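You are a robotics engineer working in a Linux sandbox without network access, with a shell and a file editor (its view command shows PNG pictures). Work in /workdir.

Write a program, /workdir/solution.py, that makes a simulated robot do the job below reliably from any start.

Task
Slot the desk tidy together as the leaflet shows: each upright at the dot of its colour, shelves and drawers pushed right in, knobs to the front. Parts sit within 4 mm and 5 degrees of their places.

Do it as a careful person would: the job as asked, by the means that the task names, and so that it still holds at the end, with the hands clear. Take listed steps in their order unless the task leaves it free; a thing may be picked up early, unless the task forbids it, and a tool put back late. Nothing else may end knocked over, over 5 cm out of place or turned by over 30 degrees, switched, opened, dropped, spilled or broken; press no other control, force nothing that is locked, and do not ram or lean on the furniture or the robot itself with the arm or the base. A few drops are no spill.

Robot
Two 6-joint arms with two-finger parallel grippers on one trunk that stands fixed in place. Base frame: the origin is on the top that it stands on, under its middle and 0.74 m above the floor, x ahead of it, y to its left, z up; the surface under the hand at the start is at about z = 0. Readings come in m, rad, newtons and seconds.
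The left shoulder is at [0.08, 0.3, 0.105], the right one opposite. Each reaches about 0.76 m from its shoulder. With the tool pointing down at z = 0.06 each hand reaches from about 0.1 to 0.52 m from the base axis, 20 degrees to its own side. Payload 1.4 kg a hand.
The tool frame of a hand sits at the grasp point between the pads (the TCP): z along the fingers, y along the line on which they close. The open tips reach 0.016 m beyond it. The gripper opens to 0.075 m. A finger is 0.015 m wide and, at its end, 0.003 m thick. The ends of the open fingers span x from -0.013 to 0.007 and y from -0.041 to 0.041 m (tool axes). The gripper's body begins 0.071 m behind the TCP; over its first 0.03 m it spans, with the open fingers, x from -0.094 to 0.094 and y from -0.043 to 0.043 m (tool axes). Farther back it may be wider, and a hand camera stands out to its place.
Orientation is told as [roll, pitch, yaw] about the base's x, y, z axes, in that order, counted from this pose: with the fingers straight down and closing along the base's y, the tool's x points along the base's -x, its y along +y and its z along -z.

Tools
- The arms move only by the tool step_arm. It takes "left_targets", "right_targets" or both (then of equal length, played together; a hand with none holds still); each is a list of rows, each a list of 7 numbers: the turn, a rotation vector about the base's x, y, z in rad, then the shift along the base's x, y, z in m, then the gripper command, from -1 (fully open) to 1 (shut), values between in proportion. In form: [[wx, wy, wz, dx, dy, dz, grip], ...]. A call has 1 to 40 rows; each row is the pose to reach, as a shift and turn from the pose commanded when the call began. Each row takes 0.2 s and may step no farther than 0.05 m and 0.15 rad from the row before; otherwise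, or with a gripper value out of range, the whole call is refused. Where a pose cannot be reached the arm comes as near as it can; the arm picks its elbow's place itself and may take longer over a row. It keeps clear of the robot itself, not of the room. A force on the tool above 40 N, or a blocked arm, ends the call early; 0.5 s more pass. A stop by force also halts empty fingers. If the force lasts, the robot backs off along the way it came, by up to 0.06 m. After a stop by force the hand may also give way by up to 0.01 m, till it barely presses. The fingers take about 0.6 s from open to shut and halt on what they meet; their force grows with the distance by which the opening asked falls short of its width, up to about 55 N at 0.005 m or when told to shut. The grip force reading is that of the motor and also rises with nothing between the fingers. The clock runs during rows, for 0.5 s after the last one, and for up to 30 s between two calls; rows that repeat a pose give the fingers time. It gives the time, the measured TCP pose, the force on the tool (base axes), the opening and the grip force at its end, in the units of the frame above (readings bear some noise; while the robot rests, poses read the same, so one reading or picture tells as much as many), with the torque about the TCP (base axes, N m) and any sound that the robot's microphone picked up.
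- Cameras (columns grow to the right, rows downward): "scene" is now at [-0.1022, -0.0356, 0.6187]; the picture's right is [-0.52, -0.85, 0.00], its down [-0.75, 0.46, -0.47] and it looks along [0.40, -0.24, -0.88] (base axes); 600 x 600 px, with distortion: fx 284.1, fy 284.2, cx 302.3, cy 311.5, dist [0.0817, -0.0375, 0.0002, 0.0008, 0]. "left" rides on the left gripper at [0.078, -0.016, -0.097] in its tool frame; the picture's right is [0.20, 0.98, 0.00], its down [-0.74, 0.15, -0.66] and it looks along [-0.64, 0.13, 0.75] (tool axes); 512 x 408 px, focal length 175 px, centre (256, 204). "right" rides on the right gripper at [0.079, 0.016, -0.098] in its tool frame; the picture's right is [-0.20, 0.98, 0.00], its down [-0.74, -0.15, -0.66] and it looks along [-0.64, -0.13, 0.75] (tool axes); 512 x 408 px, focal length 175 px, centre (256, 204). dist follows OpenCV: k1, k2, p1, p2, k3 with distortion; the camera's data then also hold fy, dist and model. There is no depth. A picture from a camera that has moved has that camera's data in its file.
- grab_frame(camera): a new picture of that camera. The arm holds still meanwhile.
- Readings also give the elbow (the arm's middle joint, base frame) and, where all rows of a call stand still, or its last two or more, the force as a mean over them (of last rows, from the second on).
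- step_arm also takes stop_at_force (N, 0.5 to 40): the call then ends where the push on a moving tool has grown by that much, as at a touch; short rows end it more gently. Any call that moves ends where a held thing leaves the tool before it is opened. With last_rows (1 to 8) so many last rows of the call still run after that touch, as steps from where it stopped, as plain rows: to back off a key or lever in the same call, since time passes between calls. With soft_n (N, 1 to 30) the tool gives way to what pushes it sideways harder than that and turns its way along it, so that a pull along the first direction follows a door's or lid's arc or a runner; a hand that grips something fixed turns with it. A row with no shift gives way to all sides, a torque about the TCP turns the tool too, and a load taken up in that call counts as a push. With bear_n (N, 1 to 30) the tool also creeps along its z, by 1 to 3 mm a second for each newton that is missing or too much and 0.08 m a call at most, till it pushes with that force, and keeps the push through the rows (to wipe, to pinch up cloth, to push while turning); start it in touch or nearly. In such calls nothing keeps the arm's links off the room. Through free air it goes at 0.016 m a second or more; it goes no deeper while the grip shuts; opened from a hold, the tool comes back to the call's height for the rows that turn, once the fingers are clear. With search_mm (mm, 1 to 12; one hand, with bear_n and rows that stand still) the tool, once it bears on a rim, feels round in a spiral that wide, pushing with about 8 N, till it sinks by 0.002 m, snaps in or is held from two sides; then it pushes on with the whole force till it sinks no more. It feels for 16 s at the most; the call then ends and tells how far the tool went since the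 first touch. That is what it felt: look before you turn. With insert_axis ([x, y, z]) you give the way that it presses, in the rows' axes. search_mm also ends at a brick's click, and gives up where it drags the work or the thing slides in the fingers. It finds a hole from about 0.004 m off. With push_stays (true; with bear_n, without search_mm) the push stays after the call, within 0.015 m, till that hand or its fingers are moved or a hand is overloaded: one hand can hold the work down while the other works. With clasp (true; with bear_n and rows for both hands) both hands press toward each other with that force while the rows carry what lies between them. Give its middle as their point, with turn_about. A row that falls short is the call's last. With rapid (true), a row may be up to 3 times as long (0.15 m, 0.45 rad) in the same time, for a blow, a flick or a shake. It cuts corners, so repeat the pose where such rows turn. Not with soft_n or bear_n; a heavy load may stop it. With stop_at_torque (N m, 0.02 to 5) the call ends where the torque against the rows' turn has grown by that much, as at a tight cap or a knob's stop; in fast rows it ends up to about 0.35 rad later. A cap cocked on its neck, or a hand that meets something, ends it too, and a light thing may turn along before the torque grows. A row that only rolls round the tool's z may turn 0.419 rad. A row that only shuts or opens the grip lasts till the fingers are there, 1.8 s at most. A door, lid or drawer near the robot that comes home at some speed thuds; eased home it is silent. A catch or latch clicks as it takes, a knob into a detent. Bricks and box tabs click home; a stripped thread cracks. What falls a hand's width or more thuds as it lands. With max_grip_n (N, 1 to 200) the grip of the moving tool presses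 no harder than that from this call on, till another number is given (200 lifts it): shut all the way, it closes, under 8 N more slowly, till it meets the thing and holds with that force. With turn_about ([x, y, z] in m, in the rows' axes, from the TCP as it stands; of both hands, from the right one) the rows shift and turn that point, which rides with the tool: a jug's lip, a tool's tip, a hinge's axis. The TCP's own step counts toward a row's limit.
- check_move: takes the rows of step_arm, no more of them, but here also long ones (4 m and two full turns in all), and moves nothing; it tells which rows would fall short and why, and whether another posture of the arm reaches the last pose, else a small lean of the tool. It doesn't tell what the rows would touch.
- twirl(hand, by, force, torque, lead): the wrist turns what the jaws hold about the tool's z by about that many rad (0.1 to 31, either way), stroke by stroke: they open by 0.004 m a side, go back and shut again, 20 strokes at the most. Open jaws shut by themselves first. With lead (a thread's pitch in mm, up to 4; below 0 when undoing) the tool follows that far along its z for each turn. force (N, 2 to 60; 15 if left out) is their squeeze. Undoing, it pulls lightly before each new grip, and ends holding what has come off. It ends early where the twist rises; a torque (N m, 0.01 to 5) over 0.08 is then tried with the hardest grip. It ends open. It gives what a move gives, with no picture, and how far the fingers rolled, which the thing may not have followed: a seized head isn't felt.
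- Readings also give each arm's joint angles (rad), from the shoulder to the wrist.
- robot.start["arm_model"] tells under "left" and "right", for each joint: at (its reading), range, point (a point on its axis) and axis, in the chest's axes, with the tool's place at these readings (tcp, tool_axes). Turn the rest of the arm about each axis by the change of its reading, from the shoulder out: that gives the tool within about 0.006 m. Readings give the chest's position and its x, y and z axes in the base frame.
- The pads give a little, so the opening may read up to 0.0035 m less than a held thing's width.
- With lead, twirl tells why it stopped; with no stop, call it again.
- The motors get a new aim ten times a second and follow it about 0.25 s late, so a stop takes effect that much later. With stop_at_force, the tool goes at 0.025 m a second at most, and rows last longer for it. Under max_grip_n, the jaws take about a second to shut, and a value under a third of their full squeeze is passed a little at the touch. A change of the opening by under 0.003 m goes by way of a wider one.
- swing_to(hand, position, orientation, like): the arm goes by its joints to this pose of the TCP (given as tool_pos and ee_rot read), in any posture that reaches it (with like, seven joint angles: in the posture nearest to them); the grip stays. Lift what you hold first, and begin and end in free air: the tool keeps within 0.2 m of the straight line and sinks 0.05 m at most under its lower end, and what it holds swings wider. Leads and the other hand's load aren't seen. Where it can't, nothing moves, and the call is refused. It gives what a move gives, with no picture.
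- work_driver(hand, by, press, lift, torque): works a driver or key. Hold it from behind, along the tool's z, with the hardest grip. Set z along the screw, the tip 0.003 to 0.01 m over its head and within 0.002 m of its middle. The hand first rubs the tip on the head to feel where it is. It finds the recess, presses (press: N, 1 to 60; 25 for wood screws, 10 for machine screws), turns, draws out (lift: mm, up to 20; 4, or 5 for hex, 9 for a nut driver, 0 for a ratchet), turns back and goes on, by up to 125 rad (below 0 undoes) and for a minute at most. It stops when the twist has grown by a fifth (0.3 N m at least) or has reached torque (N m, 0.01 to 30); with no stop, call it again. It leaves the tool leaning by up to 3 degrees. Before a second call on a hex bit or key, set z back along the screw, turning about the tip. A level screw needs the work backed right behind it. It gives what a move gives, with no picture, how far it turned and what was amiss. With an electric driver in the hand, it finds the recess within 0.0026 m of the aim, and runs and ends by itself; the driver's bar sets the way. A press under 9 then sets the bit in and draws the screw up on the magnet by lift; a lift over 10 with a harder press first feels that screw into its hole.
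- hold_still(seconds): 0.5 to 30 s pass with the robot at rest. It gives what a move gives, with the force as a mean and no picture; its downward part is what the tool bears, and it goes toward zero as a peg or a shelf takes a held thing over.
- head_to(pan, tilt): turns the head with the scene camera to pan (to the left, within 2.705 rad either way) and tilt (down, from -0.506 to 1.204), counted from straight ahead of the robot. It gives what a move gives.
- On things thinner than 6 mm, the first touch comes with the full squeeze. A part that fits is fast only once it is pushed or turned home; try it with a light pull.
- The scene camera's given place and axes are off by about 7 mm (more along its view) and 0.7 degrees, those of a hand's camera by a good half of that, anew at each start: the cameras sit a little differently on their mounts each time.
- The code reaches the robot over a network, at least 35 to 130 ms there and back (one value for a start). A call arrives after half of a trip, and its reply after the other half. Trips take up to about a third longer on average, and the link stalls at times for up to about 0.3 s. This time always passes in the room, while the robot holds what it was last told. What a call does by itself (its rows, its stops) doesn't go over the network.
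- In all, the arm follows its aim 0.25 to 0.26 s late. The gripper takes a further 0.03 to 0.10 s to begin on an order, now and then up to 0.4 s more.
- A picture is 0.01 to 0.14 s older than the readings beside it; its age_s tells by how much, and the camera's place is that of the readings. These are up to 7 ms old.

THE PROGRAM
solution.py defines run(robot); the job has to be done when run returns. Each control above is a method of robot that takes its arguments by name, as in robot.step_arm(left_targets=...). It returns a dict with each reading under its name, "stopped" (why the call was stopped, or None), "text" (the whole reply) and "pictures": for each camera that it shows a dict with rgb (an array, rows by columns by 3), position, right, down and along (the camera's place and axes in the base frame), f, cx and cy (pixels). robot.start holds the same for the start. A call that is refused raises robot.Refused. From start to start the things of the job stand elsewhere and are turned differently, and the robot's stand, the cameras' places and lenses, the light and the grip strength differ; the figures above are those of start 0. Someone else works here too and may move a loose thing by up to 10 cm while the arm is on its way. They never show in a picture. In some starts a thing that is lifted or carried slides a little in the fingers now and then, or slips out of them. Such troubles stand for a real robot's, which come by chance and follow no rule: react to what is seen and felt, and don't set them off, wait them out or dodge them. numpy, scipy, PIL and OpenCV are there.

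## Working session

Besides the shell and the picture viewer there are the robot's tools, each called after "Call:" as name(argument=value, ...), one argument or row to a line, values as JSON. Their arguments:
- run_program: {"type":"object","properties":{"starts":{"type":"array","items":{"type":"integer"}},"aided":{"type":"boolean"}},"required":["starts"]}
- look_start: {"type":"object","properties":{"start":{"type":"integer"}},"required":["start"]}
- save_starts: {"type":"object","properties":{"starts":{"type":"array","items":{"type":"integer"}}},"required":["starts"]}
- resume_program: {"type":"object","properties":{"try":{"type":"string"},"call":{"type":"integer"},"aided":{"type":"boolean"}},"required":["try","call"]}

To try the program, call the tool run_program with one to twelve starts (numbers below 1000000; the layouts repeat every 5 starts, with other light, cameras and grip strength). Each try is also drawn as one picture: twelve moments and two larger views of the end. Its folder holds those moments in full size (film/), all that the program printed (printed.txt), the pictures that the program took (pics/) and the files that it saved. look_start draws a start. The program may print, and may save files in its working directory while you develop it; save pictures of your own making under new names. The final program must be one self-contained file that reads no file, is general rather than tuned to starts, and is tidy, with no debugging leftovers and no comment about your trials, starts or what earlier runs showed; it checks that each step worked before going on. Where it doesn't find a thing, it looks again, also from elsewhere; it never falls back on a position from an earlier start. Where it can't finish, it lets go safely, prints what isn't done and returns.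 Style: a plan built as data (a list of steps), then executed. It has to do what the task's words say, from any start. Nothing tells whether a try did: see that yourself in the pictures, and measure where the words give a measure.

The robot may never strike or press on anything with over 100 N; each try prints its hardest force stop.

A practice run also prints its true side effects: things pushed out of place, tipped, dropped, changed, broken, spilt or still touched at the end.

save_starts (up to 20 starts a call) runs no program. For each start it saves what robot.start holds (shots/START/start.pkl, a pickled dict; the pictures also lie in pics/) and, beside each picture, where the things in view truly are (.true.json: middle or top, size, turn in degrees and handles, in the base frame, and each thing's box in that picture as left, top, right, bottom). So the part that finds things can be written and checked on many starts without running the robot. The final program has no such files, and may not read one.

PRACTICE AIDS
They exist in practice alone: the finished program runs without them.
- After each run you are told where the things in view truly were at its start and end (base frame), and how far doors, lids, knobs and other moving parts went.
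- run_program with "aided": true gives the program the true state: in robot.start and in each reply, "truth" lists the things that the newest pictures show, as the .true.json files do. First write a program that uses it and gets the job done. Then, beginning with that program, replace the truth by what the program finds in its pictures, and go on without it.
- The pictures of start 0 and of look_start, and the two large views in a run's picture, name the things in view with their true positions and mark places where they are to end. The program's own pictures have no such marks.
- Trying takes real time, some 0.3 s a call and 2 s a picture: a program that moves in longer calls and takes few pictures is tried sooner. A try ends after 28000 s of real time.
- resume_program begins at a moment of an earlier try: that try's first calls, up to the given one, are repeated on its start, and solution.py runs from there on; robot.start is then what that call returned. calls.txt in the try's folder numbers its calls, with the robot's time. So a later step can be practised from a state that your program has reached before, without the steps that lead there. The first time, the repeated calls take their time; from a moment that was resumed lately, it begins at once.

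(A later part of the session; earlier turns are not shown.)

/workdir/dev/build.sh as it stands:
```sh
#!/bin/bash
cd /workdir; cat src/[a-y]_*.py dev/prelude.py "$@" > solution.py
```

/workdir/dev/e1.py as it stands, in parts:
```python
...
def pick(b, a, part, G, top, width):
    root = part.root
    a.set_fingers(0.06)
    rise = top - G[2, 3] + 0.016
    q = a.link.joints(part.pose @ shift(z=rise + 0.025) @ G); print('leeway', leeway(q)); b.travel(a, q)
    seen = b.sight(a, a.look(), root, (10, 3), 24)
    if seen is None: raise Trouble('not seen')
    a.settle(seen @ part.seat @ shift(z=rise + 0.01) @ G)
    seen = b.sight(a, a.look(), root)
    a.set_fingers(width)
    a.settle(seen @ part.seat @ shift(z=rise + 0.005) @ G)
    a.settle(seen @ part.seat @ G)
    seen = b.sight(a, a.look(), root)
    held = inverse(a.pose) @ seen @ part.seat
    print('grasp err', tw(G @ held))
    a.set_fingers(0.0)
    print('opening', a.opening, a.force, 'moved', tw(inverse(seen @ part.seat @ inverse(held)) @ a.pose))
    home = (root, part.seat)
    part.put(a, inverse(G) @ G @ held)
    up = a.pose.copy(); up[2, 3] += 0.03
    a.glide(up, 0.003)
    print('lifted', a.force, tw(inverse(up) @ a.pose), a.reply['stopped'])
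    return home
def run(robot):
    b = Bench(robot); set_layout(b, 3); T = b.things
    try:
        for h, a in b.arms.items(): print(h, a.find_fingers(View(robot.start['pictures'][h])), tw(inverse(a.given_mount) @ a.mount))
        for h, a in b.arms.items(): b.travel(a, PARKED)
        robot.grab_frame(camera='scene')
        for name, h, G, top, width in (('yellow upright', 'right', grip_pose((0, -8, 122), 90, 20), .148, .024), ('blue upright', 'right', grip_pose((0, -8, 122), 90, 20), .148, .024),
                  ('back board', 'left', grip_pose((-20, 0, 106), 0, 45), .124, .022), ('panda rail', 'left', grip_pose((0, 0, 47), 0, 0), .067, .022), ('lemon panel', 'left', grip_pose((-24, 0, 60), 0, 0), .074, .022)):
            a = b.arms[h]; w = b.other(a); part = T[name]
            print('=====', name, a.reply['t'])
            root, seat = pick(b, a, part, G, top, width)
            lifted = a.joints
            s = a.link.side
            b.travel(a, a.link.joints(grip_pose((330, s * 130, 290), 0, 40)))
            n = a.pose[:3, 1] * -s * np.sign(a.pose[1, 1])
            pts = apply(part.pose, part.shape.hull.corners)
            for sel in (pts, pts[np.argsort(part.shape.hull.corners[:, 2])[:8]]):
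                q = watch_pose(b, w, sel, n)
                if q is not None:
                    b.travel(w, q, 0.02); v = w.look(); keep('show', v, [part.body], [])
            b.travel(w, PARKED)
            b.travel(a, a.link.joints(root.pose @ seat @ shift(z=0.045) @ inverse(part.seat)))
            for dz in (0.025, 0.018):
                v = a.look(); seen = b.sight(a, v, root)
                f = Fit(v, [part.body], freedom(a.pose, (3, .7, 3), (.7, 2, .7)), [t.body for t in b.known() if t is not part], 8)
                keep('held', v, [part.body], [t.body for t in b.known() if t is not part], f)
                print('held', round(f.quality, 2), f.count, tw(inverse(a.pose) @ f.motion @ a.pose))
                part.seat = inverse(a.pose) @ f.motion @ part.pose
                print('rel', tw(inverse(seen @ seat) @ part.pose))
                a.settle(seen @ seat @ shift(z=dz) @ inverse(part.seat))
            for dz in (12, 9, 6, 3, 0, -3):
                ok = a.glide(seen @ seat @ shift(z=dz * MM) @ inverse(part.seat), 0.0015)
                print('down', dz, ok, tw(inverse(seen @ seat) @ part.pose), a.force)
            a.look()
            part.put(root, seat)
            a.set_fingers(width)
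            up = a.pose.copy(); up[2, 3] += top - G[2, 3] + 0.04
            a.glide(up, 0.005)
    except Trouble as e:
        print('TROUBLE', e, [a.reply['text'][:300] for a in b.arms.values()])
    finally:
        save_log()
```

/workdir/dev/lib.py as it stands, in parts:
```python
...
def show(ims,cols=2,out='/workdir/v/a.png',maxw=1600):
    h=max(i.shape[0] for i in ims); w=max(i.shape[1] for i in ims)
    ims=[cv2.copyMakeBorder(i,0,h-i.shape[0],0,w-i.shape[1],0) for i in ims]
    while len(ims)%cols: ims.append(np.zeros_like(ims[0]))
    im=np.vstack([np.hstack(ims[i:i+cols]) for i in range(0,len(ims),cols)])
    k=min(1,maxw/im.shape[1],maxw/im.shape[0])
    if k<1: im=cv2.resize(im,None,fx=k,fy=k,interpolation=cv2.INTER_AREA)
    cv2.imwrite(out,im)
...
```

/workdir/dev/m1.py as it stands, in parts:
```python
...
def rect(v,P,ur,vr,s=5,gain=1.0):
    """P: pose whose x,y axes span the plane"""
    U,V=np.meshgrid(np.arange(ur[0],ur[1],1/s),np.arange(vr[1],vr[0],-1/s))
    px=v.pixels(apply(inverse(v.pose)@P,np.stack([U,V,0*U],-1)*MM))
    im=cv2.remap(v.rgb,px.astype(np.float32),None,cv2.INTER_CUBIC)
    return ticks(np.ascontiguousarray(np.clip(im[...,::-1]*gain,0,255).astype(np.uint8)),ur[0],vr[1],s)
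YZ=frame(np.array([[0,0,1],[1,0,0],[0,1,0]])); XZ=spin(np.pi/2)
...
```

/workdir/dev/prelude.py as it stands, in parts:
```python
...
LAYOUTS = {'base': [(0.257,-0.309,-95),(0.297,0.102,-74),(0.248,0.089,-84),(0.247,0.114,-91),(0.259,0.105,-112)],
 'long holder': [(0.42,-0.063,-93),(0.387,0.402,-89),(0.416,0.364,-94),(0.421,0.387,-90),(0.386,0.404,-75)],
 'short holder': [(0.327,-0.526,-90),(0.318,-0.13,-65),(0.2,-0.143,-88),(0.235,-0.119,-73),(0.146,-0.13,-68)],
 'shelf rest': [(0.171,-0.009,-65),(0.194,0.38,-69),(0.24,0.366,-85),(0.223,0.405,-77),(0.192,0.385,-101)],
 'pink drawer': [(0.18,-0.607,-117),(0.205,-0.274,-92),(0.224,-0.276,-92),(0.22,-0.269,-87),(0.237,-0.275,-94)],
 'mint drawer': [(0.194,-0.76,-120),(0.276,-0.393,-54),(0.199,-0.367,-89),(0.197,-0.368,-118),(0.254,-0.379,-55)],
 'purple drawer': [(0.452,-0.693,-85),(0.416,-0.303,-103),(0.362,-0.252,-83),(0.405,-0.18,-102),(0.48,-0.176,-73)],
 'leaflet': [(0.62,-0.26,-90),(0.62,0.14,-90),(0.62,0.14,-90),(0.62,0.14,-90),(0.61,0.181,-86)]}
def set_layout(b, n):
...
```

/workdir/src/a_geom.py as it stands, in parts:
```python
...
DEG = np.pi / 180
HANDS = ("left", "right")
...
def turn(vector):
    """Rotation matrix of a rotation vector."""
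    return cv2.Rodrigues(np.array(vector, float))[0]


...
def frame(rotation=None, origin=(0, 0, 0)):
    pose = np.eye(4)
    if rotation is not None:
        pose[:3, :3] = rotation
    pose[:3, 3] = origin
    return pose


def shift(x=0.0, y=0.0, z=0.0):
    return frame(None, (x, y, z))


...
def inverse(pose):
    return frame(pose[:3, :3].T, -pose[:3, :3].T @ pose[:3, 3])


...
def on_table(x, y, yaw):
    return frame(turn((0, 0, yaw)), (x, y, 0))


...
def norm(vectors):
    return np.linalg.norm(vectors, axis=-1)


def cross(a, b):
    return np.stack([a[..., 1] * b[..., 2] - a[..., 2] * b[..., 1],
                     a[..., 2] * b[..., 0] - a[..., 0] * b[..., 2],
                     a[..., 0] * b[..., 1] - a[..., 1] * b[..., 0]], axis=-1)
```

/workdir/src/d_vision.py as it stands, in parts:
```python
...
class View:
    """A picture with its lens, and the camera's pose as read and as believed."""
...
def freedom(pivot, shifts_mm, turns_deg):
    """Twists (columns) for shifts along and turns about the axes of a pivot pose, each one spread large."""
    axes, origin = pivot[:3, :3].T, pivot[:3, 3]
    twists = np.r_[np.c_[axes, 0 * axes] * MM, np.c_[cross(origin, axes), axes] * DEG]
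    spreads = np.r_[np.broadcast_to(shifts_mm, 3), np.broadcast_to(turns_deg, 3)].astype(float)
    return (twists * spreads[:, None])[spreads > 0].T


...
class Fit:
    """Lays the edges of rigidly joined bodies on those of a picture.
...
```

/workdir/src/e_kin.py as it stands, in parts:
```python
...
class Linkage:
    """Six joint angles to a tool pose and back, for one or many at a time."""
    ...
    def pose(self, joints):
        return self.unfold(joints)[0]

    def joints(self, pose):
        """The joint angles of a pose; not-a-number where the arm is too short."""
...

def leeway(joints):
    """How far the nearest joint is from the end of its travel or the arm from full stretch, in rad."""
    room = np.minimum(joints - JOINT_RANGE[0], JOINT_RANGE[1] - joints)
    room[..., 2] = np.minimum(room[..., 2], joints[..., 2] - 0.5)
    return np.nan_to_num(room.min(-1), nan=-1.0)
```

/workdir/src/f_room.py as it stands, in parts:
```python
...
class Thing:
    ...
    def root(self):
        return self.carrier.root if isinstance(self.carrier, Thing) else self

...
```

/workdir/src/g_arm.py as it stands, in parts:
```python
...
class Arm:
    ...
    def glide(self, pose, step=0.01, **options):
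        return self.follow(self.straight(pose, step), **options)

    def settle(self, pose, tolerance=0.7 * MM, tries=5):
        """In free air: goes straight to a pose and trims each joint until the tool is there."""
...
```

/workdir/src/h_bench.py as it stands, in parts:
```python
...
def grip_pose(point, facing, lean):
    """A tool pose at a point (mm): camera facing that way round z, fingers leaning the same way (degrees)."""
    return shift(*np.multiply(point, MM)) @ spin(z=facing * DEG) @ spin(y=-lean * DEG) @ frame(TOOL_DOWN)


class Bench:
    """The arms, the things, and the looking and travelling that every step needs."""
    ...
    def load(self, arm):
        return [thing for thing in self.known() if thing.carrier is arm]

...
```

```bash
cd /workdir/dev; cat > t9.py <<'E'
from lib import *
exec(open('prelude.py').read())
for n in range(5):
    H=on_table(*LAYOUTS['long holder'][n][:2],LAYOUTS['long holder'][n][2]*DEG)@shift(y=.036)
    B=on_table(*LAYOUTS['base'][n][:2],LAYOUTS['base'][n][2]*DEG)@shift(y=.0453)
    for h in HANDS:
        L=Linkage(h); res=[]
        for facing in (0,180):
            for lean in (-10,0,15,30,45,60):
                for x in (-60,-30,0,30,60):
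                    G=grip_pose((x,0,106),facing,lean)
                    m=leeway(L.joints(np.array([F@shift(z=dz)@G for F in (H,B) for dz in (0,.022,.045)])))
                    res.append((round(m.min(),2),facing,lean,x,m.round(2)))
        res.sort(key=lambda t:-t[0])
        if res[0][0]>-.3:
            for r in res[:3]+[r for r in res if r[2]==0 and abs(r[3])<=30][:2]: print(n,h,*r)
E
python3 t9.py
```

```text
0 left 0.57 0 60 -60 [0.6  0.6  0.6  0.73 0.66 0.57]
0 left 0.34 0 60 -30 [0.63 0.63 0.63 0.53 0.45 0.34]
0 left -0.17 0 60 0 [ 0.67  0.67  0.67  0.26  0.12 -0.17]
0 left -1.0 0 0 -30 [-1. -1. -1. -1. -1. -1.]
0 left -1.0 0 0 0 [-1. -1. -1. -1. -1. -1.]
0 right 0.11 180 45 -60 [0.71 0.62 0.53 0.29 0.2  0.11]
0 right 0.1 180 30 -30 [0.39 0.29 0.17 0.28 0.19 0.1 ]
0 right 0.07 0 -10 60 [0.17 0.17 0.07 0.26 0.17 0.08]
0 right -0.12 0 0 30 [ 0.05  0.   -0.12  0.29  0.21  0.11]
0 right -0.19 0 0 0 [-0.02 -0.05 -0.19  0.29  0.2   0.11]
1 left 0.03 0 0 -30 [0.22 0.13 0.03 0.25 0.17 0.07]
1 left 0.03 0 0 0 [0.22 0.14 0.04 0.22 0.13 0.03]
1 left 0.01 0 0 -60 [0.19 0.11 0.01 0.27 0.19 0.1 ]
1 left 0.03 0 0 -30 [0.22 0.13 0.03 0.25 0.17 0.07]
1 left 0.03 0 0 0 [0.22 0.14 0.04 0.22 0.13 0.03]
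2 left 0.0 0 -10 -60 [0.26 0.17 0.07 0.18 0.09 0.  ]
2 left -0.0 0 0 0 [ 0.19  0.1  -0.    0.25  0.17  0.07]
2 left 0.0 0 0 30 [0.19 0.1  0.   0.22 0.13 0.04]
2 left -0.0 0 0 0 [ 0.19  0.1  -0.    0.25  0.17  0.07]
2 left 0.0 0 0 30 [0.19 0.1  0.   0.22 0.13 0.04]
3 left 0.03 0 -10 -60 [0.23 0.14 0.04 0.21 0.13 0.03]
3 left 0.01 0 -10 -30 [0.23 0.14 0.04 0.19 0.1  0.01]
3 left -0.02 0 0 30 [ 0.17  0.08 -0.02  0.25  0.16  0.07]
3 left -0.02 0 0 30 [ 0.17  0.08 -0.02  0.25  0.16  0.07]
3 left -0.03 0 0 0 [ 0.17  0.07 -0.03  0.27  0.19  0.09]
4 left 0.07 0 -10 -60 [0.25 0.16 0.07 0.25 0.16 0.07]
4 left 0.05 180 -10 60 [0.23 0.14 0.05 0.18 0.18 0.18]
4 left 0.04 0 -10 -30 [0.23 0.15 0.05 0.22 0.13 0.04]
4 left 0.02 0 0 -30 [0.21 0.12 0.02 0.27 0.19 0.09]
4 left 0.02 0 0 0 [0.21 0.12 0.02 0.26 0.18 0.08]
```

```bash
cd /workdir/dev; python3 - <<'E'
s=open('../src/e_kin.py').read()
s=s.replace('''

def leeway(''','''
    def eased(self, pose, room=0.06):
        """The pose, leaned outward about its tool point as little as gives the joints some room."""
        outward = (pose[:3, 3] - self.foot) * (1, 1, 0)
        axis = cross(outward, np.array([0, 0, 1.0])) / norm(outward)
        poses = np.array([frame(turn(axis * lean * DEG) @ pose[:3, :3], pose[:3, 3]) for lean in range(21)])
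        return poses[np.argmax(np.minimum(leeway(self.joints(poses)), room))]


def leeway(''')
open('../src/e_kin.py','w').write(s)
s=open('e1.py').read()
s=s.replace("grip_pose((-20, 0, 106), 0, 45), .124","grip_pose((0, 0, 104), 0, 0), .124")
s=s.replace("q = a.link.joints(part.pose @ shift(z=rise + 0.025) @ G)","q = a.link.joints(a.link.eased(part.pose @ shift(z=rise + 0.025) @ G))")
s=s.replace("a.settle(seen @ part.seat @ shift(z=rise + 0.01) @ G)","a.settle(a.link.eased(seen @ part.seat @ shift(z=rise + 0.01) @ G))")
s=s.replace("a.settle(seen @ part.seat @ shift(z=rise + 0.005) @ G)","a.settle(a.link.eased(seen @ part.seat @ shift(z=rise + 0.005) @ G))")
s=s.replace("a.link.joints(root.pose @ seat @ shift(z=0.045) @ inverse(part.seat))","a.link.joints(a.link.eased(root.pose @ seat @ shift(z=0.04) @ inverse(part.seat)))")
s=s.replace("            a.glide(up, 0.005)","            a.glide(a.link.eased(up), 0.005)").replace("up[2, 3] += top - G[2, 3] + 0.04","up[2, 3] += top - G[2, 3] + 0.03")
open('e1.py','w').write(s)
E
./build.sh dev/e1.py; python3 stub.py 3 | grep -v "offsets\|sight\|down\|settle\|held\|rel" | cut -c1-150 | tail -50
```

```text
grasp err [ 0.  0.  0. -0. -0.  0.]
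opening 0.007 [ 0.2  0.4 -1.5] moved [-0.  0.  0.  0.  0. -0.]
lifted [ 0.2  0.4 -1.5] [ 0.09 -0.02  0.11 -0.1  -0.2   0.04] None
travel right 3 [ 0.71 -0.04  1.26  1.35  2.    0.58]
watch 473 270 0.1646249635364823
travel left 2 [0.53 0.77 0.69 0.85 0.26 0.19]
watch 2294 6 0.10974829866565092
travel left 3 [ 0.56  0.78  1.52 -0.33  0.44  1.82]
travel left 5 [-1.5  -0.35  1.9   0.7   1.57  0.  ]
travel right 3 [ 0.78 -0.26  1.9   1.19  1.73  0.46]
===== back board 124.99999999999994
leeway 0.08001958434318857
travel left 2 [-0.1   0.42  1.16  1.46  1.58 -1.67]
grasp err [-0.  0. -0. -0.  0.  0.]
opening 0.007 [ 0.2 -0.5  0.5] moved [ 0. -0. -0.  0.  0. -0.]
lifted [ 0.2 -0.5  0.5] [ 0.02  0.16  1.   -0.    0.   -0.  ] None
travel left 3 [ 0.71 -0.04  1.26  1.35  2.    0.58]
watch 67 62 0.17921684618027298
travel right 3 [ 0.66 -0.11  2.   -0.15  0.62 -1.08]
watch 971 50 0.11515551464223674
travel right 4 [ 0.55  0.8   1.39 -0.39  0.37  1.88]
travel right 5 [-1.5  -0.35  1.9   0.7   1.57  0.  ]
travel left 3 [-0.11  0.48  1.15  1.48  1.57 -1.68]
===== panda rail 217.59999999999997
leeway 0.20341443142474525
travel left 2 [-0.12  0.35  1.46  1.33  1.57 -1.69]
grasp err [-0.  0. -0. -0.  0.  0.]
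opening 0.007 [ 0.2 -0.5  0.5] moved [ 0. -0.  0.  0. -0. -0.]
lifted [ 0.2 -0.5  0.5] [-0.03 -0.22  2.4   0.23 -0.03 -0.  ] None
travel left 3 [ 0.71 -0.04  1.26  1.35  2.    0.58]
watch 494 122 0.15062542206064322
travel right 2 [ 0.51  0.54  1.68 -0.65  0.37  1.92]
watch 601 89 0.15687950556174832
travel right 2 [ 0.53  0.37  1.82 -0.31  0.57  1.89]
travel right 2 [-1.5  -0.35  1.9   0.7   1.57  0.  ]
travel left 3 [-0.12  0.36  1.53  1.25  1.57 -1.69]
===== lemon panel 281.00000000000006
leeway 0.21324010207082011
travel left 2 [-0.2   0.23  1.59  1.32  1.57 -1.77]
grasp err [-0.  0. -0.  0.  0.  0.]
opening 0.007 [ 0.2 -0.5  0.5] moved [ 0.  0.  0. -0.  0. -0.]
lifted [ 0.2 -0.5  0.5] [-0.03 -0.15  2.29  0.22 -0.05  0.  ] None
travel left 3 [ 0.71 -0.04  1.26  1.35  2.    0.58]
watch 1517 31 0.151469588360367
travel right 2 [ 0.51  0.58  1.51 -0.97  0.42  1.43]
watch 1517 31 0.151469588360367
travel right 2 [ 0.51  0.58  1.51 -0.97  0.42  1.43]
travel right 2 [-1.5  -0.35  1.9   0.7   1.57  0.  ]
travel left 3 [-0.2   0.23  1.65  1.26  1.57 -1.77]
cpu 23.692320108413696 sim 344.3000000000001
```

```bash
cd /workdir/dev; python3 - <<'E'
import json,glob
out=[]
for n in (0,6,2,3,4):
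    for t in json.load(open(f'../shots/{n}/pics/000_scene.true.json'))['things']:
        if 'leaflet' in t['name']: out.append((t['centre'][0],t['centre'][1],t['yaw']))
print(out)
s=open('prelude.py').read()
s=s.replace("[(0.62,-0.26,-90),(0.62,0.14,-90),(0.62,0.14,-90),(0.62,0.14,-90),(0.61,0.181,-86)]",str(out))
open('prelude.py','w').write(s)
E
./build.sh dev/e1.py; python3 stub.py 3 | tail -2
```

```text
[(0.61, 0.181, -86.0)]
Traceback (most recent call last):
  File "/workdir/dev/stub.py", line 35, in <module>
    t=time.time(); r=Robot(sys.argv[1]); g['run'](r); print('cpu',time.time()-t,'sim',r.t)
                                         ~~~~~~~~^^^
  File "/workdir/solution.py", line 1025, in run
    b = Bench(robot); set_layout(b, 3); T = b.things
                      ~~~~~~~~~~^^^^^^
  File "/workdir/solution.py", line 980, in set_layout
    T[k].put(None, on_table(v[n][0], v[n][1], v[n][2] * DEG) @ shift(y=0.005 * ('drawer' in k)))
                            ~^^^
IndexError: list index out of range
```

Call:
run_program(
  starts=[3],
  aided=true,
)

```text
start 3: the program crashed; ended at 0 s after 0 calls; force stops 0; side effects: none; picture: runs/011_start3/film.png
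truly, at the start (base frame, m): desk tidy base middle [0.247, 0.114, 0.01], turned -91.0 degrees; red-dot upright middle [0.227, -0.102, 0.077], turned -73.0 degrees; yellow-dot upright middle [0.249, -0.175, 0.077], turned -73.0 degrees; green-dot upright middle [0.216, -0.065, 0.077], turned -73.0 degrees; blue-dot upright middle [0.238, -0.138, 0.077], turned -73.0 degrees; back board middle [0.457, 0.387, 0.065], turned -90.0 degrees; panda rail middle [0.421, 0.387, 0.039], turned -90.0 degrees; lemon panel middle [0.385, 0.387, 0.042], turned -90.0 degrees; small shelf board middle [0.203, 0.491, 0.017], turned -77.0 degrees; small shelf board middle [0.223, 0.405, 0.017], turned -77.0 degrees; small shelf board middle [0.244, 0.32, 0.017], turned -77.0 degrees; pink mini drawer middle [0.22, -0.269, 0.018], turned -87.0 degrees; green mini drawer middle [0.197, -0.368, 0.018], turned -118.0 degrees; purple mini drawer middle [0.405, -0.18, 0.018], turned -102.0 degrees; long board holder middle [0.421, 0.387, 0.01], turned -90.0 degrees; shelf rest middle [0.223, 0.405, 0.007], turned -77.0 degrees
truly, at the end (base frame, m): desk tidy base middle [0.247, 0.114, 0.01], turned -91.0 degrees; red-dot upright middle [0.227, -0.102, 0.077], turned -73.0 degrees; yellow-dot upright middle [0.249, -0.175, 0.077], turned -73.0 degrees; green-dot upright middle [0.216, -0.065, 0.077], turned -73.0 degrees; blue-dot upright middle [0.238, -0.138, 0.077], turned -73.0 degrees; back board middle [0.457, 0.387, 0.065], turned -90.0 degrees; panda rail middle [0.421, 0.387, 0.039], turned -90.0 degrees; lemon panel middle [0.385, 0.387, 0.042], turned -90.0 degrees; small shelf board middle [0.203, 0.491, 0.017], turned -77.0 degrees; small shelf board middle [0.223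, 0.405, 0.017], turned -77.0 degrees; small shelf board middle [0.244, 0.32, 0.017], turned -77.0 degrees; pink mini drawer middle [0.22, -0.269, 0.018], turned -87.0 degrees; green mini drawer middle [0.197, -0.368, 0.018], turned -118.0 degrees; purple mini drawer middle [0.405, -0.18, 0.018], turned -102.0 degrees; long board holder middle [0.421, 0.387, 0.01], turned -90.0 degrees; shelf rest middle [0.223, 0.405, 0.007], turned -77.0 degrees
Traceback (most recent call last):
  File "solution.py", line 1025, in run
    b = Bench(robot); set_layout(b, 3); T = b.things
                      ~~~~~~~~~~^^^^^^
  File "solution.py", line 980, in set_layout
    T[k].put(None, on_table(v[n][0], v[n][1], v[n][2] * DEG) @ shift(y=0.005 * ('drawer' in k)))
                            ~^^^
IndexError: list index out of range
```

```bash
cd /workdir/dev; sed -i 's/\[(0.61, 0.181, -86.0)\]/[(0.62,-0.26,-90),(0.62,0.14,-90),(0.62,0.14,-90),(0.62,0.14,-90),(0.61,0.181,-86)]/' prelude.py; ./build.sh dev/e1.py; python3 stub.py 3 | tail -2
```

```text
down -3 True [-0.  0. -3. -0.  0. -0.] [ 0.2 -0.5  0.5]
cpu 23.16075301170349 sim 344.3000000000001
```

Call:
run_program(
  starts=[3],
  aided=true,
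)

```text
start 3: the program ran to its end; ended at 502 s after 250 calls; force stops 0; side effects: none; picture: runs/012_start3/film.png
truly, at the start (base frame, m): desk tidy base middle [0.247, 0.114, 0.01], turned -91.0 degrees; red-dot upright middle [0.227, -0.102, 0.077], turned -73.0 degrees; yellow-dot upright middle [0.249, -0.175, 0.077], turned -73.0 degrees; green-dot upright middle [0.216, -0.065, 0.077], turned -73.0 degrees; blue-dot upright middle [0.238, -0.138, 0.077], turned -73.0 degrees; back board middle [0.457, 0.387, 0.065], turned -90.0 degrees; panda rail middle [0.421, 0.387, 0.039], turned -90.0 degrees; lemon panel middle [0.385, 0.387, 0.042], turned -90.0 degrees; small shelf board middle [0.203, 0.491, 0.017], turned -77.0 degrees; small shelf board middle [0.223, 0.405, 0.017], turned -77.0 degrees; small shelf board middle [0.244, 0.32, 0.017], turned -77.0 degrees; pink mini drawer middle [0.22, -0.269, 0.018], turned -87.0 degrees; green mini drawer middle [0.197, -0.368, 0.018], turned -118.0 degrees; purple mini drawer middle [0.405, -0.18, 0.018], turned -102.0 degrees; long board holder middle [0.421, 0.387, 0.01], turned -90.0 degrees; shelf rest middle [0.223, 0.405, 0.007], turned -77.0 degrees
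truly, at the end (base frame, m): desk tidy base middle [0.247, 0.114, 0.01], turned -91.0 degrees; red-dot upright middle [0.227, -0.101, 0.077], turned -73.0 degrees; yellow-dot upright middle [0.25, -0.178, 0.077], turned -73.0 degrees; green-dot upright middle [0.217, -0.065, 0.077], turned -73.0 degrees; blue-dot upright middle [0.243, -0.156, 0.084], turned -73.0 degrees; back board middle [0.503, 0.4, 0.017], turned -88.0 degrees; panda rail middle [0.421, 0.384, 0.046], turned -90.0 degrees; lemon panel middle [0.357, 0.392, 0.019], turned -90.0 degrees; small shelf board middle [0.203, 0.491, 0.017], turned -77.0 degrees; small shelf board middle [0.223, 0.405, 0.017], turned -77.0 degrees; small shelf board middle [0.244, 0.32, 0.017], turned -77.0 degrees; pink mini drawer middle [0.22, -0.269, 0.018], turned -87.0 degrees; green mini drawer middle [0.197, -0.368, 0.018], turned -118.0 degrees; purple mini drawer middle [0.405, -0.18, 0.018], turned -102.0 degrees; long board holder middle [0.421, 0.387, 0.01], turned -90.0 degrees; shelf rest middle [0.223, 0.405, 0.007], turned -77.0 degrees
ted [-0.4 -0.3 -2.3] [-0.43 -0.96  3.69  0.69 -0.17  0.05] None
travel left 3 [ 0.71 -0.04  1.26  1.35  2.    0.58]
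watch 1491 35 0.14238722457560032
travel right 2 [ 0.52  0.69  0.97 -0.06  0.24  0.86]
watch 1491 35 0.14238722457560032
travel right 2 [ 0.52  0.69  0.97 -0.06  0.24  0.86]
travel right 2 [-1.5  -0.35  1.9   0.7   1.57  0.  ]
travel left 3 [-0.19  0.23  1.65  1.26  1.58 -1.76]
sight long holder 0.52 503 [-0.92 -0.38  2.15 -0.04 -0.43  0.14] [ 0.05  0.06  2.02 -0.3  -1.47  0.39]
  offsets [ 0.    0.04  0.17  0.01 -0.47 -0.09] seen [421.38 385.59   1.61  -0.26  -0.21 -89.98]
held 0.29 61 [-0.35 -2.54  3.94  2.62 -0.16  0.13]
rel [ 1.22 -2.44 36.65 -1.82  0.5  -0.37]
  settle [  1.74 -15.95   5.91  -7.47   0.11   4.59] [-1. -1.  1. -1. -1. -1.] [ 0.46 -0.52  3.67] [ 0.98 -0.2   0.16]
  settle [-2.84 -3.33  2.5  -1.2   4.04 -0.98] [ 1. -1.  1. -1. -1.  1.] [-1.52  0.72  0.62] [ 0.07 -0.26  0.11]
  settle [ 2.61  3.81 -2.12  2.12 -0.21 -7.28] [-1. -1.  1. -1.  1.  1.] [ 0.88 -0.61 -0.72] [-0.21  0.06 -0.57]
  settle [-3.39  1.38  0.1  -1.6  -5.92 -4.08] [ 1.  1. -1.  1.  1. -1.] [-0.21 -0.32 -0.7 ] [ 0.07  0.32 -0.04]
  settle [ 3.58  2.79 -1.43  3.66  4.92  8.47] [-1.  1. -1. -1. -1. -1.] [ 0.48  0.68 -0.37] [-0.34 -0.21  0.28]
sight long holder 0.51 500 [ 0.3   0.55  3.25  0.56 -0.47 -0.02] [ 0.04  0.03  0.86 -1.55 -1.82  0.51]
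  offsets [ 0.05  0.14  0.26 -0.01 -0.26 -0.13] seen [421.28 385.78   2.25   0.05  -0.53 -90.07]
held 0.33 66 [-2.03 -1.24  0.72  1.42 -0.77  0.01]
rel [ 2.62 -1.56 23.77 -1.68 -0.79 -0.26]
  settle [ 0.36 -7.21  5.51 -9.    0.43 -0.8 ] [-1. -1.  1. -1.  1.  1.] [-0.12 -0.87  1.01] [ 0.6  -0.15 -0.07]
  settle [ 1.76  4.   -6.24 11.15 -0.72 -0.86] [-1. -1.  1. -1.  1.  1.] [0.89 0.71 0.16] [-0.49  0.15 -0.15]
  settle [-3.76  2.91 -6.25 -1.88 -1.59 -1.66] [ 1.  1. -1.  1.  1.  1.] [-1.41 -1.85  0.61] [0.31 0.01 0.12]
  settle [ 2.49  3.07 -1.33  1.69  1.45  1.56] [-1.  1. -1. -1. -1. -1.] [ 0.61 -0.03 -0.61] [-0.21 -0.03 -0.05]
  settle [-2.99  1.03  3.21 -4.15 -2.49 -0.69] [ 1.  1. -1.  1.  1.  1.] [-0.57  0.21 -1.21] [0.02 0.13 0.13]
down 12 True [-0.93  1.09 13.57  0.27 -0.15  0.28] [-0.2 -1.1  1.4]
down 9 True [-0.61  2.13 11.65  0.38  0.08  0.15] [ 0.1 -0.3  1.1]
down 6 True [-0.57  2.5   8.97  0.49  0.02 -0.13] [0.1 0.1 1.5]
down 3 True [-0.37  2.35  6.76  0.61  0.02 -0.02] [0.4 1.3 3.4]
down 0 True [-0.37  2.67  6.55  0.72  0.03 -0.03] [0.4 0.1 5.8]
down -3 True [-0.6   2.83  6.3   0.66  0.14  0.03] [0.3 1.2 8.5]
```

```bash
cd /workdir; cut -c1-190 runs/012*/printed.txt | head -150
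```

```text
left True [-4.2  -0.9  -6.68  0.04  0.09  0.26]
right True [-2.35 -1.87 -2.37 -0.   -0.29 -0.3 ]
travel left 3 [-1.5  -0.35  1.9   0.7   1.57  0.  ]
travel right 2 [-1.5  -0.35  1.9   0.7   1.57  0.  ]
===== yellow upright 14.7
leeway 0.24425602858523687
travel right 4 [ 0.62 -0.3   1.82  1.29  1.68  0.3 ]
sight short holder 0.57 1275 [-2.17  6.4   2.83  1.18 -0.01 -0.58] [ 0.45  0.19 -0.28  0.65 -0.53  0.02]
  offsets [-0.03  0.3   0.2   0.54 -0.36  0.04] seen [ 234.46 -116.71    0.14    0.06   -0.05  -73.53]
  settle [-0.95  0.66  0.09 -1.97  4.67  3.31] [ 1. -1.  1. -1.  1.  1.] [ 0.73  0.62 -0.33] [-0.25  0.15 -0.25]
  settle [-2.83  1.25 -1.01 -0.67 -2.51 -5.81] [ 1. -1.  1. -1.  1.  1.] [ 0.46  0.31 -0.11] [ 0.09 -0.02  0.18]
sight short holder 0.57 1271 [ 0.15  0.25  0.28  0.15 -0.01 -0.04] [ 0.05 -0.02 -0.11  0.24 -0.23 -0.09]
  offsets [-0.04  0.36  0.18  0.57 -0.39  0.03] seen [ 234.48 -116.79    0.13    0.06   -0.05  -73.57]
  settle [ 5.35 -1.    2.44 -1.79  1.8   9.93] [-1. -1.  1. -1. -1. -1.] [-0.48 -1.25 -0.27] [ 0.01  0.05 -0.28]
  settle [-0.53  0.27 -1.06  3.53 -1.65 -0.77] [ 1. -1.  1. -1.  1.  1.] [-0.58  0.1   0.32] [ 0.03 -0.18  0.03]
  settle [ -5.65   3.2   -4.22  -4.9    0.96 -10.34] [ 1. -1.  1. -1. -1.  1.] [ 2.64  1.04 -0.14] [-0.05  0.34  0.25]
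  settle [10.77 -8.69 -2.81  3.41  7.28 11.28] [-1.  1. -1. -1. -1. -1.] [ 0.25 -1.52  2.55] [-0.04  0.57 -0.12]
  settle [-3.21  2.9  -0.85  2.61 -5.43 -3.02] [ 1. -1. -1.  1.  1.  1.] [-0.57  0.08 -0.29] [ 0.15 -0.35  0.03]
  settle [-0.08 -6.13  0.74  0.39 -2.53 -5.03] [-1.  1. -1.  1. -1. -1.] [-0.11 -0.04  1.1 ] [0.23 0.22 0.25]
  settle [ 0.58  3.28  2.8  -2.23  1.68  3.19] [-1. -1. -1.  1. -1. -1.] [-0.47  0.02 -1.3 ] [-0.15 -0.18 -0.13]
sight short holder 0.47 1326 [-0.13 -0.78  0.92  0.15  0.19  0.01] [-0.12  0.05  0.53  0.39 -0.03 -0.3 ]
  offsets [-0.03  0.48  0.16  0.56 -0.34  0.03] seen [ 233.82 -117.09    0.56    0.15    0.04  -73.56]
grasp err [ 0.21 -0.52 -1.28 -0.11  0.12 -0.2 ]
opening 0.0083 [ 0.7  1.  -0.5] moved [-0.78  0.19 -1.1  -0.21 -0.39 -0.06]
lifted [-2.6 -2.3 -2.3] [ 1.41 -0.47  1.14  0.09  0.34 -0.05] None
travel right 3 [ 0.71 -0.04  1.26  1.35  2.    0.58]
watch 483 259 0.16627382828345144
travel left 5 [ 0.49  0.6   1.67 -1.13  0.42  1.48]
watch 2314 8 0.10854930525114206
travel left 4 [ 0.58  0.92  1.3  -0.49  0.31  1.67]
travel left 5 [-1.5  -0.35  1.9   0.7   1.57  0.  ]
travel right 3 [ 0.63 -0.33  1.94  1.2   1.69  0.32]
sight short holder 0.6 1056 [-0.46  0.68 -0.22  0.01  0.03  0.03] [ 0.07  0.03 -0.1   0.21  0.16  0.12]
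  offsets [-0.03  0.45  0.16  0.6  -0.33  0.03] seen [ 234.22 -116.63   -0.15    0.02    0.01  -73.53]
held 0.49 223 [-0.45  0.34  1.09  0.23 -0.44 -0.25]
rel [ 0.39  3.09 41.66  0.59 -0.29  0.47]
  settle [ 3.84  6.81 -6.59 -0.28 -3.18 -9.06] [-1. -1.  1. -1. -1.  1.] [ 1.29 -1.48  0.09] [ 0.25 -0.06  0.73]
  settle [ -3.31 -12.95  -5.68   6.62  -0.75   1.55] [ 1.  1. -1. -1. -1. -1.] [0.67 0.82 4.01] [ 0.19  0.64 -0.34]
  settle [ 3.99 11.58  2.23 -1.09  0.29  1.04] [-1. -1. -1.  1. -1.  1.] [-0.94 -0.94 -2.78] [-0.17 -0.68  0.23]
  settle [-5.94 -5.93  1.34 -2.52  1.1  -7.84] [ 1.  1.  1.  1. -1.  1.] [0.82 1.74 0.68] [-0.04  0.41  0.08]
  settle [ 2.71 -4.75  1.02 -1.18  1.58  6.13] [-1. -1.  1. -1. -1. -1.] [ 0.02 -0.55  0.75] [ 0.05  0.29 -0.24]
sight short holder 0.56 1071 [ 1.54  0.74  0.55  0.12 -0.02 -0.29] [ 0.28 -0.18  0.1  -0.04 -0.28 -0.25]
  offsets [ 0.03  0.48  0.18  0.59 -0.35  0.02] seen [ 235.05 -117.67    0.38    0.06   -0.06  -73.75]
held 0.46 221 [ 0.05 -0.04 -0.12  0.32  0.03  0.05]
rel [ 0.05 -0.91 24.28 -0.3  -0.4   0.27]
  settle [-0.88  3.71  6.43 -0.57 -1.58 -0.29] [-1. -1.  1. -1. -1. -1.] [-1.85  0.32 -2.09] [-0.1  -0.55  0.03]
  settle [ 3.02 -3.33 -3.35  4.94  2.94  5.72] [-1.  1.  1. -1. -1. -1.] [-0.09 -0.24  1.58] [-0.07  0.14 -0.17]
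  settle [-1.9   9.84 -4.2   5.52 -3.27 -2.89] [ 1. -1. -1.  1.  1.  1.] [-0.44  0.04 -0.9 ] [-0.06 -0.66  0.13]
  settle [ 4.61 -3.15 -2.73 -0.24  2.38  2.96] [-1.  1. -1.  1. -1. -1.] [ 0.77 -0.9   1.24] [0.07 0.37 0.04]
  settle [-3.07 -6.37  4.97 -8.03 -4.65 -4.6 ] [ 1. -1. -1.  1.  1.  1.] [ 0.58 -0.1  -0.07] [0.36 0.43 0.04]
down 12 True [-0.83  1.34 15.07  0.43  0.32 -0.03] [1.4 2.2 0.8]
down 9 True [-0.01  0.98 11.55  0.26 -0.16  0.31] [ 0.7 -0.3  0.6]
down 6 True [-0.74  1.1   8.34  0.14  0.21 -0.07] [0.2 0.4 1. ]
down 3 True [-1.01  0.87  5.57  0.43 -0.01  0.08] [1.  0.6 1.1]
down 0 True [-0.42  0.55  2.17  0.37  0.11  0.29] [-1.2 -0.3  1.6]
down -3 True [-0.91  0.36 -0.68 -0.03  0.22  0.04] [0.5 0.7 1.1]
===== blue upright 113.9
leeway 0.2367908425286589
travel right 2 [ 0.78 -0.24  1.77  1.3   1.74  0.48]
sight short holder 0.55 1378 [-2.05 -0.56 -0.45  0.04  0.1   0.27] [-0.14  0.11 -0.16  0.59  0.36  0.08]
  offsets [ 0.    0.46  0.16  0.64 -0.34 -0.02] seen [ 233.86 -116.26   -0.35    0.07    0.04  -73.47]
  settle [ -4.75  -0.58   8.15 -10.2   -5.94  -2.7 ] [ 1. -1.  1. -1.  1.  1.] [ 0.15 -0.19 -2.03] [ 0.28 -0.03 -0.13]
  settle [ 3.38  1.95  2.73 -0.89  4.26  5.97] [-1. -1.  1. -1. -1. -1.] [-0.55 -0.27 -1.01] [-0.25 -0.08 -0.13]
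  settle [-4.7   0.75 -2.95  1.62 -6.46 -8.8 ] [ 1.  1.  1. -1.  1.  1.] [0.36 0.32 0.47] [ 0.25 -0.14  0.25]
  settle [ 2.65 -1.69 -4.02  2.11  3.18  4.01] [-1.  1. -1.  1. -1. -1.] [ 0.57 -0.33  1.33] [-0.02  0.26 -0.12]
  settle [-3.13 -1.23 -1.03 -0.17 -1.18  0.7 ] [ 1. -1. -1.  1.  1.  1.] [0.54 0.38 0.39] [ 0.06  0.09 -0.23]
sight short holder 0.52 1347 [ 0.18 -0.23  0.46  0.07  0.09 -0.01] [-0.02 -0.01  0.29  0.12 -0.03 -0.15]
  offsets [ 0.01  0.5   0.16  0.64 -0.33 -0.02] seen [ 233.7  -116.53    0.31    0.08    0.02  -73.47]
  settle [ 4.97 -3.27  7.94 -3.47 -1.47 -1.95] [-1. -1.  1. -1.  1.  1.] [-1.83 -0.76 -0.85] [ 0.14 -0.1   0.39]
  settle [-1.4   7.57 -5.7   4.72  9.05  6.05] [ 1. -1.  1. -1. -1. -1.] [ 1.12  1.15 -0.55] [-0.66 -0.09 -0.36]
  settle [ 8.21 -0.95 -4.86  3.79  1.18  2.36] [-1.  1. -1.  1.  1.  1.] [-0.27 -1.64  1.65] [0.15 0.13 0.29]
  settle [-3.73 -1.84 -3.53 -1.42 -1.45 -4.95] [ 1.  1. -1.  1.  1.  1.] [1.5  0.35 0.98] [0.18 0.3  0.02]
  settle [ 0.66 -0.1  -1.41 -0.63  0.83 -3.77] [-1. -1. -1. -1. -1. -1.] [ 0.49 -0.05  0.3 ] [0.03 0.13 0.23]
  settle [-1.18  2.03 12.22 -5.3   0.38  4.87] [-1. -1.  1. -1. -1. -1.] [-2.42  0.84 -3.14] [-0.27 -0.44 -0.26]
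  settle [-1.57 -3.19  1.67  0.53 -1.29 -1.91] [-1.  1.  1. -1. -1.  1.] [-0.35  0.5   0.32] [0.06 0.02 0.02]
sight short holder 0.4 1386 [ 0.44 -0.32 -0.24 -0.06  0.12 -0.31] [ 0.08  0.07  0.17  0.18  0.49 -0.24]
  offsets [ 0.05  0.51  0.14  0.65 -0.29 -0.04] seen [ 233.59 -117.04   -0.19    0.02    0.1   -73.74]
grasp err [ 0.71 -0.63 -0.59 -0.11  0.1  -0.24]
opening 0.0083 [-1.2 -0.6  3.2] moved [-0.19 -0.2   0.49 -0.08  0.02  0.06]
lifted [-1.4 -1.1 -2.7] [ 2.72 -1.31  3.    0.04  0.4   0.11] None
travel right 3 [ 0.71 -0.04  1.26  1.35  2.    0.58]
watch 477 254 0.16622953493416986
travel left 5 [ 0.5   0.61  1.66 -1.13  0.41  1.48]
watch 2297 7 0.10983083664435372
travel left 3 [ 0.58  0.81  1.54 -0.41  0.45  1.86]
travel left 5 [-1.5  -0.35  1.9   0.7   1.57  0.  ]
travel right 4 [ 0.8  -0.26  1.9   1.2   1.74  0.48]
sight short holder 0.51 1150 [-2.04 -0.81  0.1  -0.1   0.22  0.4 ] [-0.36  0.22  0.58  0.14  0.57  0.2 ]
  offsets [ 0.02  0.51  0.14  0.65 -0.22 -0.05] seen [ 232.6  -115.75    0.06    0.04    0.18  -73.39]
held 0.44 249 [-1.02  0.71  0.8  -0.17 -1.17 -0.25]
rel [-0.62  5.85 42.68  2.12 -0.03 -0.19]
  settle [ 6.35 -5.59 -1.74  2.23  5.97 10.77] [-1.  1.  1. -1. -1. -1.] [-0.   -0.73  1.76] [-0.06  0.41 -0.32]
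  settle [ 0.92  0.6   0.38  1.46 -3.76  0.36] [ 1. -1. -1.  1.  1.  1.] [-0.81 -0.57 -0.05] [ 0.14 -0.22  0.05]
  settle [-4.39  1.72  0.17  1.88 -3.59 -8.15] [ 1. -1. -1.  1. -1.  1.] [-0.33  0.95 -0.42] [ 0.   -0.28  0.26]
  settle [ 3.31 -0.07  0.05  1.89  8.39  7.14] [-1.  1. -1.  1. -1. -1.] [-0.11  0.46  0.02] [-0.41  0.13 -0.21]
  settle [-2.17 -2.31 -0.03  0.23 -3.72 -0.5 ] [ 1.  1. -1.  1.  1.  1.] [-0.03  0.    0.51] [ 0.2   0.01 -0.11]
sight short holder 0.49 1134 [ 1.46  0.51 -0.22  0.07 -0.13 -0.11] [ 0.19 -0.23 -0.45  0.07 -0.29 -0.12]
  offsets [ 0.04  0.51  0.13  0.66 -0.26 -0.05] seen [ 233.28 -116.77   -0.16   -0.02   -0.11  -73.46]
held 0.4 243 [ 0.16  0.2  -2.28  0.24 -2.13 -0.14]
rel [-0.21  2.73 27.32  1.95 -0.3   0.16]
  settle [-5.53  2.01 -5.73 -3.07 -7.74 -8.78] [-1.  1.  1. -1. -1. -1.] [ 2.11 -0.59  0.61] [0.48 0.14 0.15]
  settle [ 3.02 -1.6  -4.25 -2.56  4.57  1.01] [-1.  1. -1. -1. -1. -1.] [ 1.78 -0.71  1.12] [0.03 0.54 0.04]
  settle [-2.23  7.05 -3.16  3.99  1.11  6.95] [ 1. -1. -1. -1.  1. -1.] [ 0.07  0.34 -0.8 ] [-0.3  -0.37 -0.46]
  settle [ 1.64 -1.52 -2.67  1.18 -4.84 -4.26] [-1.  1. -1.  1.  1.  1.] [-0.01 -1.    1.07] [0.35 0.03 0.31]
  settle [-2.89 -0.97  1.48 -1.21 -0.31 -0.63] [ 1. -1. -1.  1. -1. -1.] [ 0.17  0.62 -0.23] [-0.01  0.03 -0.13]
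down 12 True [-2.33  2.46 17.69  0.38  0.91  0.02] [0.1 1.6 3.3]
down 9 True [-2.94  2.33 16.99  0.38  0.74  0.08] [-0.2 -2.1  7.4]
down 6 True [-3.31  2.87 16.8   0.55  0.79  0.1 ] [ 0.3 -0.5 10.8]
down 3 True [-3.54  3.67 16.54  0.89  0.96  0.16] [-0.9 -1.2 12.2]
down 0 True [-3.24  4.81 16.32  1.47  1.11  0.05] [-0.9 -1.6 13.5]
down -3 True [-4.27  5.62 15.94  1.64  1.21  0.09] [-2.7 -2.1 15.8]
===== back board 175.1
leeway 0.08001958434318857
travel left 2 [-0.1   0.42  1.16  1.46  1.58 -1.67]
sight long holder 0.78 488 [ 0.34  1.92 -0.71  0.05  0.23 -0.3 ] [-0.    0.11 -0.3   0.1   0.24 -0.18]
  offsets [-0.07 -0.12 -0.01  0.2  -0.2   0.03] seen [421.81 385.83  -0.08   0.02   0.01 -90.21]
  settle [ 2.88  1.68 -1.86 -3.27  3.88  0.78] [-1.  1. -1.  1. -1. -1.] [ 0.37 -1.35  0.01] [ 0.17 -0.23 -0.12]
  settle [-2.51  0.38  2.89 -1.43  1.41  0.58] [ 1.  1. -1. -1.  1. -1.] [-1.2   0.5  -0.81] [-0.11 -0.08  0.18]
  settle [ 3.24 -3.3   1.9   0.8  -3.78  2.56] [-1.  1.  1. -1.  1. -1.] [1.98 0.42 0.62] [ 0.06  0.22 -0.04]
  settle [-2.76 -2.26 -2.78  4.87  1.13 -0.68] [ 1. -1.  1. -1. -1.  1.] [-1.23  0.88  1.61] [ 0.   -0.07  0.12]
  settle [ 2.73 -2.43 -0.5   2.76  1.05 -2.19] [-1. -1. -1.  1. -1.  1.] [0.97 0.3  1.1 ] [ 0.01 -0.05 -0.28]
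sight long holder 0.77 470 [-1.1  -0.83  0.35  0.06 -0.13  0.49] [ 0.19 -0.05  0.25 -0.31 -0.2   0.33]
  offsets [ 0.11 -0.07 -0.03  0.19 -0.13 -0.  ] seen [421.33 386.18   0.17  -0.02  -0.07 -89.94]
  settle [-2.09 -6.5   0.08 -6.59 -0.92 -0.59] [-1. -1.  1. -1. -1. -1.] [-0.84 -1.3   2.46] [ 0.75 -0.03  0.09]
  settle [-1.8  -3.81 -1.79 -0.45 -0.18 -0.25] [-1. -1.  1. -1. -1. -1.] [-0.73 -0.27  1.92] [ 0.34 -0.03  0.09]
  settle [ 0.17  1.67 -2.71  3.94  0.74 -0.22] [-1. -1. -1. -1. -1. -1.] [-0.02  0.33  0.06] [-0.17 -0.02 -0.02]
  settle [ 0.97 17.54  2.33  2.44 -0.16  4.28] [-1.  1.  1. -1. -1. -1.] [ 0.52  1.17 -7.38] [-1.27  0.15  0.19]
  settle [ 1.68  0.25 -0.93  0.69  1.38 -8.07] [-1.  1.  1.  1. -1.  1.] [ 0.43 -0.53  0.2 ] [-0.01 -0.08 -0.56]
  settle [-5.08 -5.95 -2.04 -5.38 -5.07  2.1 ] [ 1.  1.  1.  1.  1. -1.] [-1.36 -1.33  2.6 ] [0.79 0.21 0.41]
  settle [ 2.23 -3.43  1.78  3.43  3.6  -0.53] [-1. -1. -1. -1. -1.  1.] [0.43 1.08 1.  ] [-0.12 -0.19 -0.16]
  settle [-2.24 -2.83  0.57 -4.48 -1.33  1.  ] [ 1. -1.  1.  1.  1.  1.] [-0.77 -0.73  0.9 ] [0.39 0.04 0.19]
sight long holder 0.77 431 [ 0.41 -0.83  0.04 -0.14  0.1  -0.26] [-0.21 -0.11  0.05  0.49  0.   -0.11]
  offsets [ 0.06 -0.06 -0.06  0.16 -0.18 -0.03] seen [420.8  385.96   0.03  -0.02   0.11 -90.17]
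grasp err [ 0.11  0.13  0.77  0.26  0.13 -0.09]
opening 0.0054 [ 1.2 -0.5  0.6] moved [-0.14 -1.24 -0.09  0.2   0.   -0.1 ]
lifted [-4.7 -0.3 -3.9] [-0.61 -0.8  -3.49 -0.4   0.    0.  ] None
travel left 3 [ 0.71 -0.04  1.26  1.35  2.    0.58]
watch 70 63 0.17922155416691915
travel right 2 [ 0.67 -0.11  1.97 -0.08  0.62 -1.09]
watch 975 48 0.1150945044598373
travel right 4 [ 0.55  0.81  1.37 -0.36  0.37  1.87]
travel right 4 [-1.5  -0.35  1.9   0.7   1.57  0.  ]
travel left 3 [-0.1   0.47  1.17  1.45  1.57 -1.68]
sight long holder 0.88 322 [-1.05  0.93 -0.41  0.06 -0.04  0.09] [ 0.13  0.25 -0.08 -0.3   0.24  0.11]
  offsets [ 0.1  -0.09 -0.04  0.18 -0.16 -0.02] seen [421.53 386.77  -0.28   0.01  -0.05 -90.11]
held 0.85 135 [-0.24  0.43  0.27  0.25  0.23 -0.15]
rel [-0.55  4.98 43.33  2.8   1.36 -0.3 ]
  settle [-1.07  2.64 -5.84  3.89  1.33  0.38] [-1.  1. -1.  1. -1. -1.] [-0.68 -0.2   0.52] [-0.05 -0.07  0.08]
  settle [ 0.67  2.53 -6.2   4.69 -1.65  0.12] [-1.  1. -1.  1.  1. -1.] [ 0.52 -0.3   0.51] [-0.05  0.1  -0.03]
  settle [ 0.87  1.95 -3.19  3.92  1.56  0.31] [-1.  1. -1.  1. -1. -1.] [0.12 0.2  0.11] [-0.16 -0.07 -0.03]
```

```bash
cd /workdir/dev; cat >> lib.py <<'E'
exec(open('/workdir/dev/prelude.py').read())
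class FakeRobot: start=pickle.load(open('/workdir/shots/3/start.pkl','rb'))
_b=None
def shapes():
    global _b
    if _b is None: _b={k:t.shape for k,t in Bench(FakeRobot).things.items()}
    return _b
def entry(e):
    v=View.__new__(View); v.rgb=e['rgb'].astype(np.float32)
    for k in ('focal','centre','dist','read','pose'): setattr(v,k,e[k].copy())
    v.size=np.array(v.rgb.shape[1::-1]); v.blind=np.unpackbits(e['blind']).reshape(v.rgb.shape[:2]).astype(bool)
    S=shapes()
    return v,[(S[n],p) for n,p in e['bodies'] if n],[(S[n],p) for n,p in e['others'] if n]
E
cat > m5.py <<'E'
from m1 import *
L=load('012'); ims=[]
for i,e in enumerate(L):
    if e['tag']=='show':
        v,B,O=entry(e); name=e['bodies'][0][0]
        for k in range(2):
            f=Fit(v,B,freedom(B[0][1]@shift(z=.06),6,2.5),reach=24 if k==0 else 6); B=[(B[0][0],f.motion@B[0][1])]
        print(i,name,f.quality)
        P=B[0][1]; side=np.sign((inverse(P)@v.pose)[0 if 'upright' in name else 1,3])
        if 'upright' in name: ims.append(rect(v,P@shift(side*.0045)@YZ,(-56,50),(0,155),4.5))
        else: ims.append(rect(v,P@shift(y=side*.003)@XZ,(-118,118) if 'lemon' not in name else (-45,45),(-5,130 if 'board' in name else 80),3.3 if 'lemon' not in name else 6))
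show(ims[:4],4,maxw=2000); show(ims[4:],2,out='/workdir/v/b.png')
E
python3 m5.py
```

```text
3 yellow upright 0.5845465313470796
4 yellow upright 0.6120845263811446
12 blue upright 0.540354580790012
13 blue upright 0.7772331798696172
21 back board 0.8337963949684859
22 back board 0.8610646758615152
30 panda rail 0.6343525481238153
31 panda rail 0.7372967747445482
39 lemon panel 0.4892358909112438
40 lemon panel 0.46851491378492743
```

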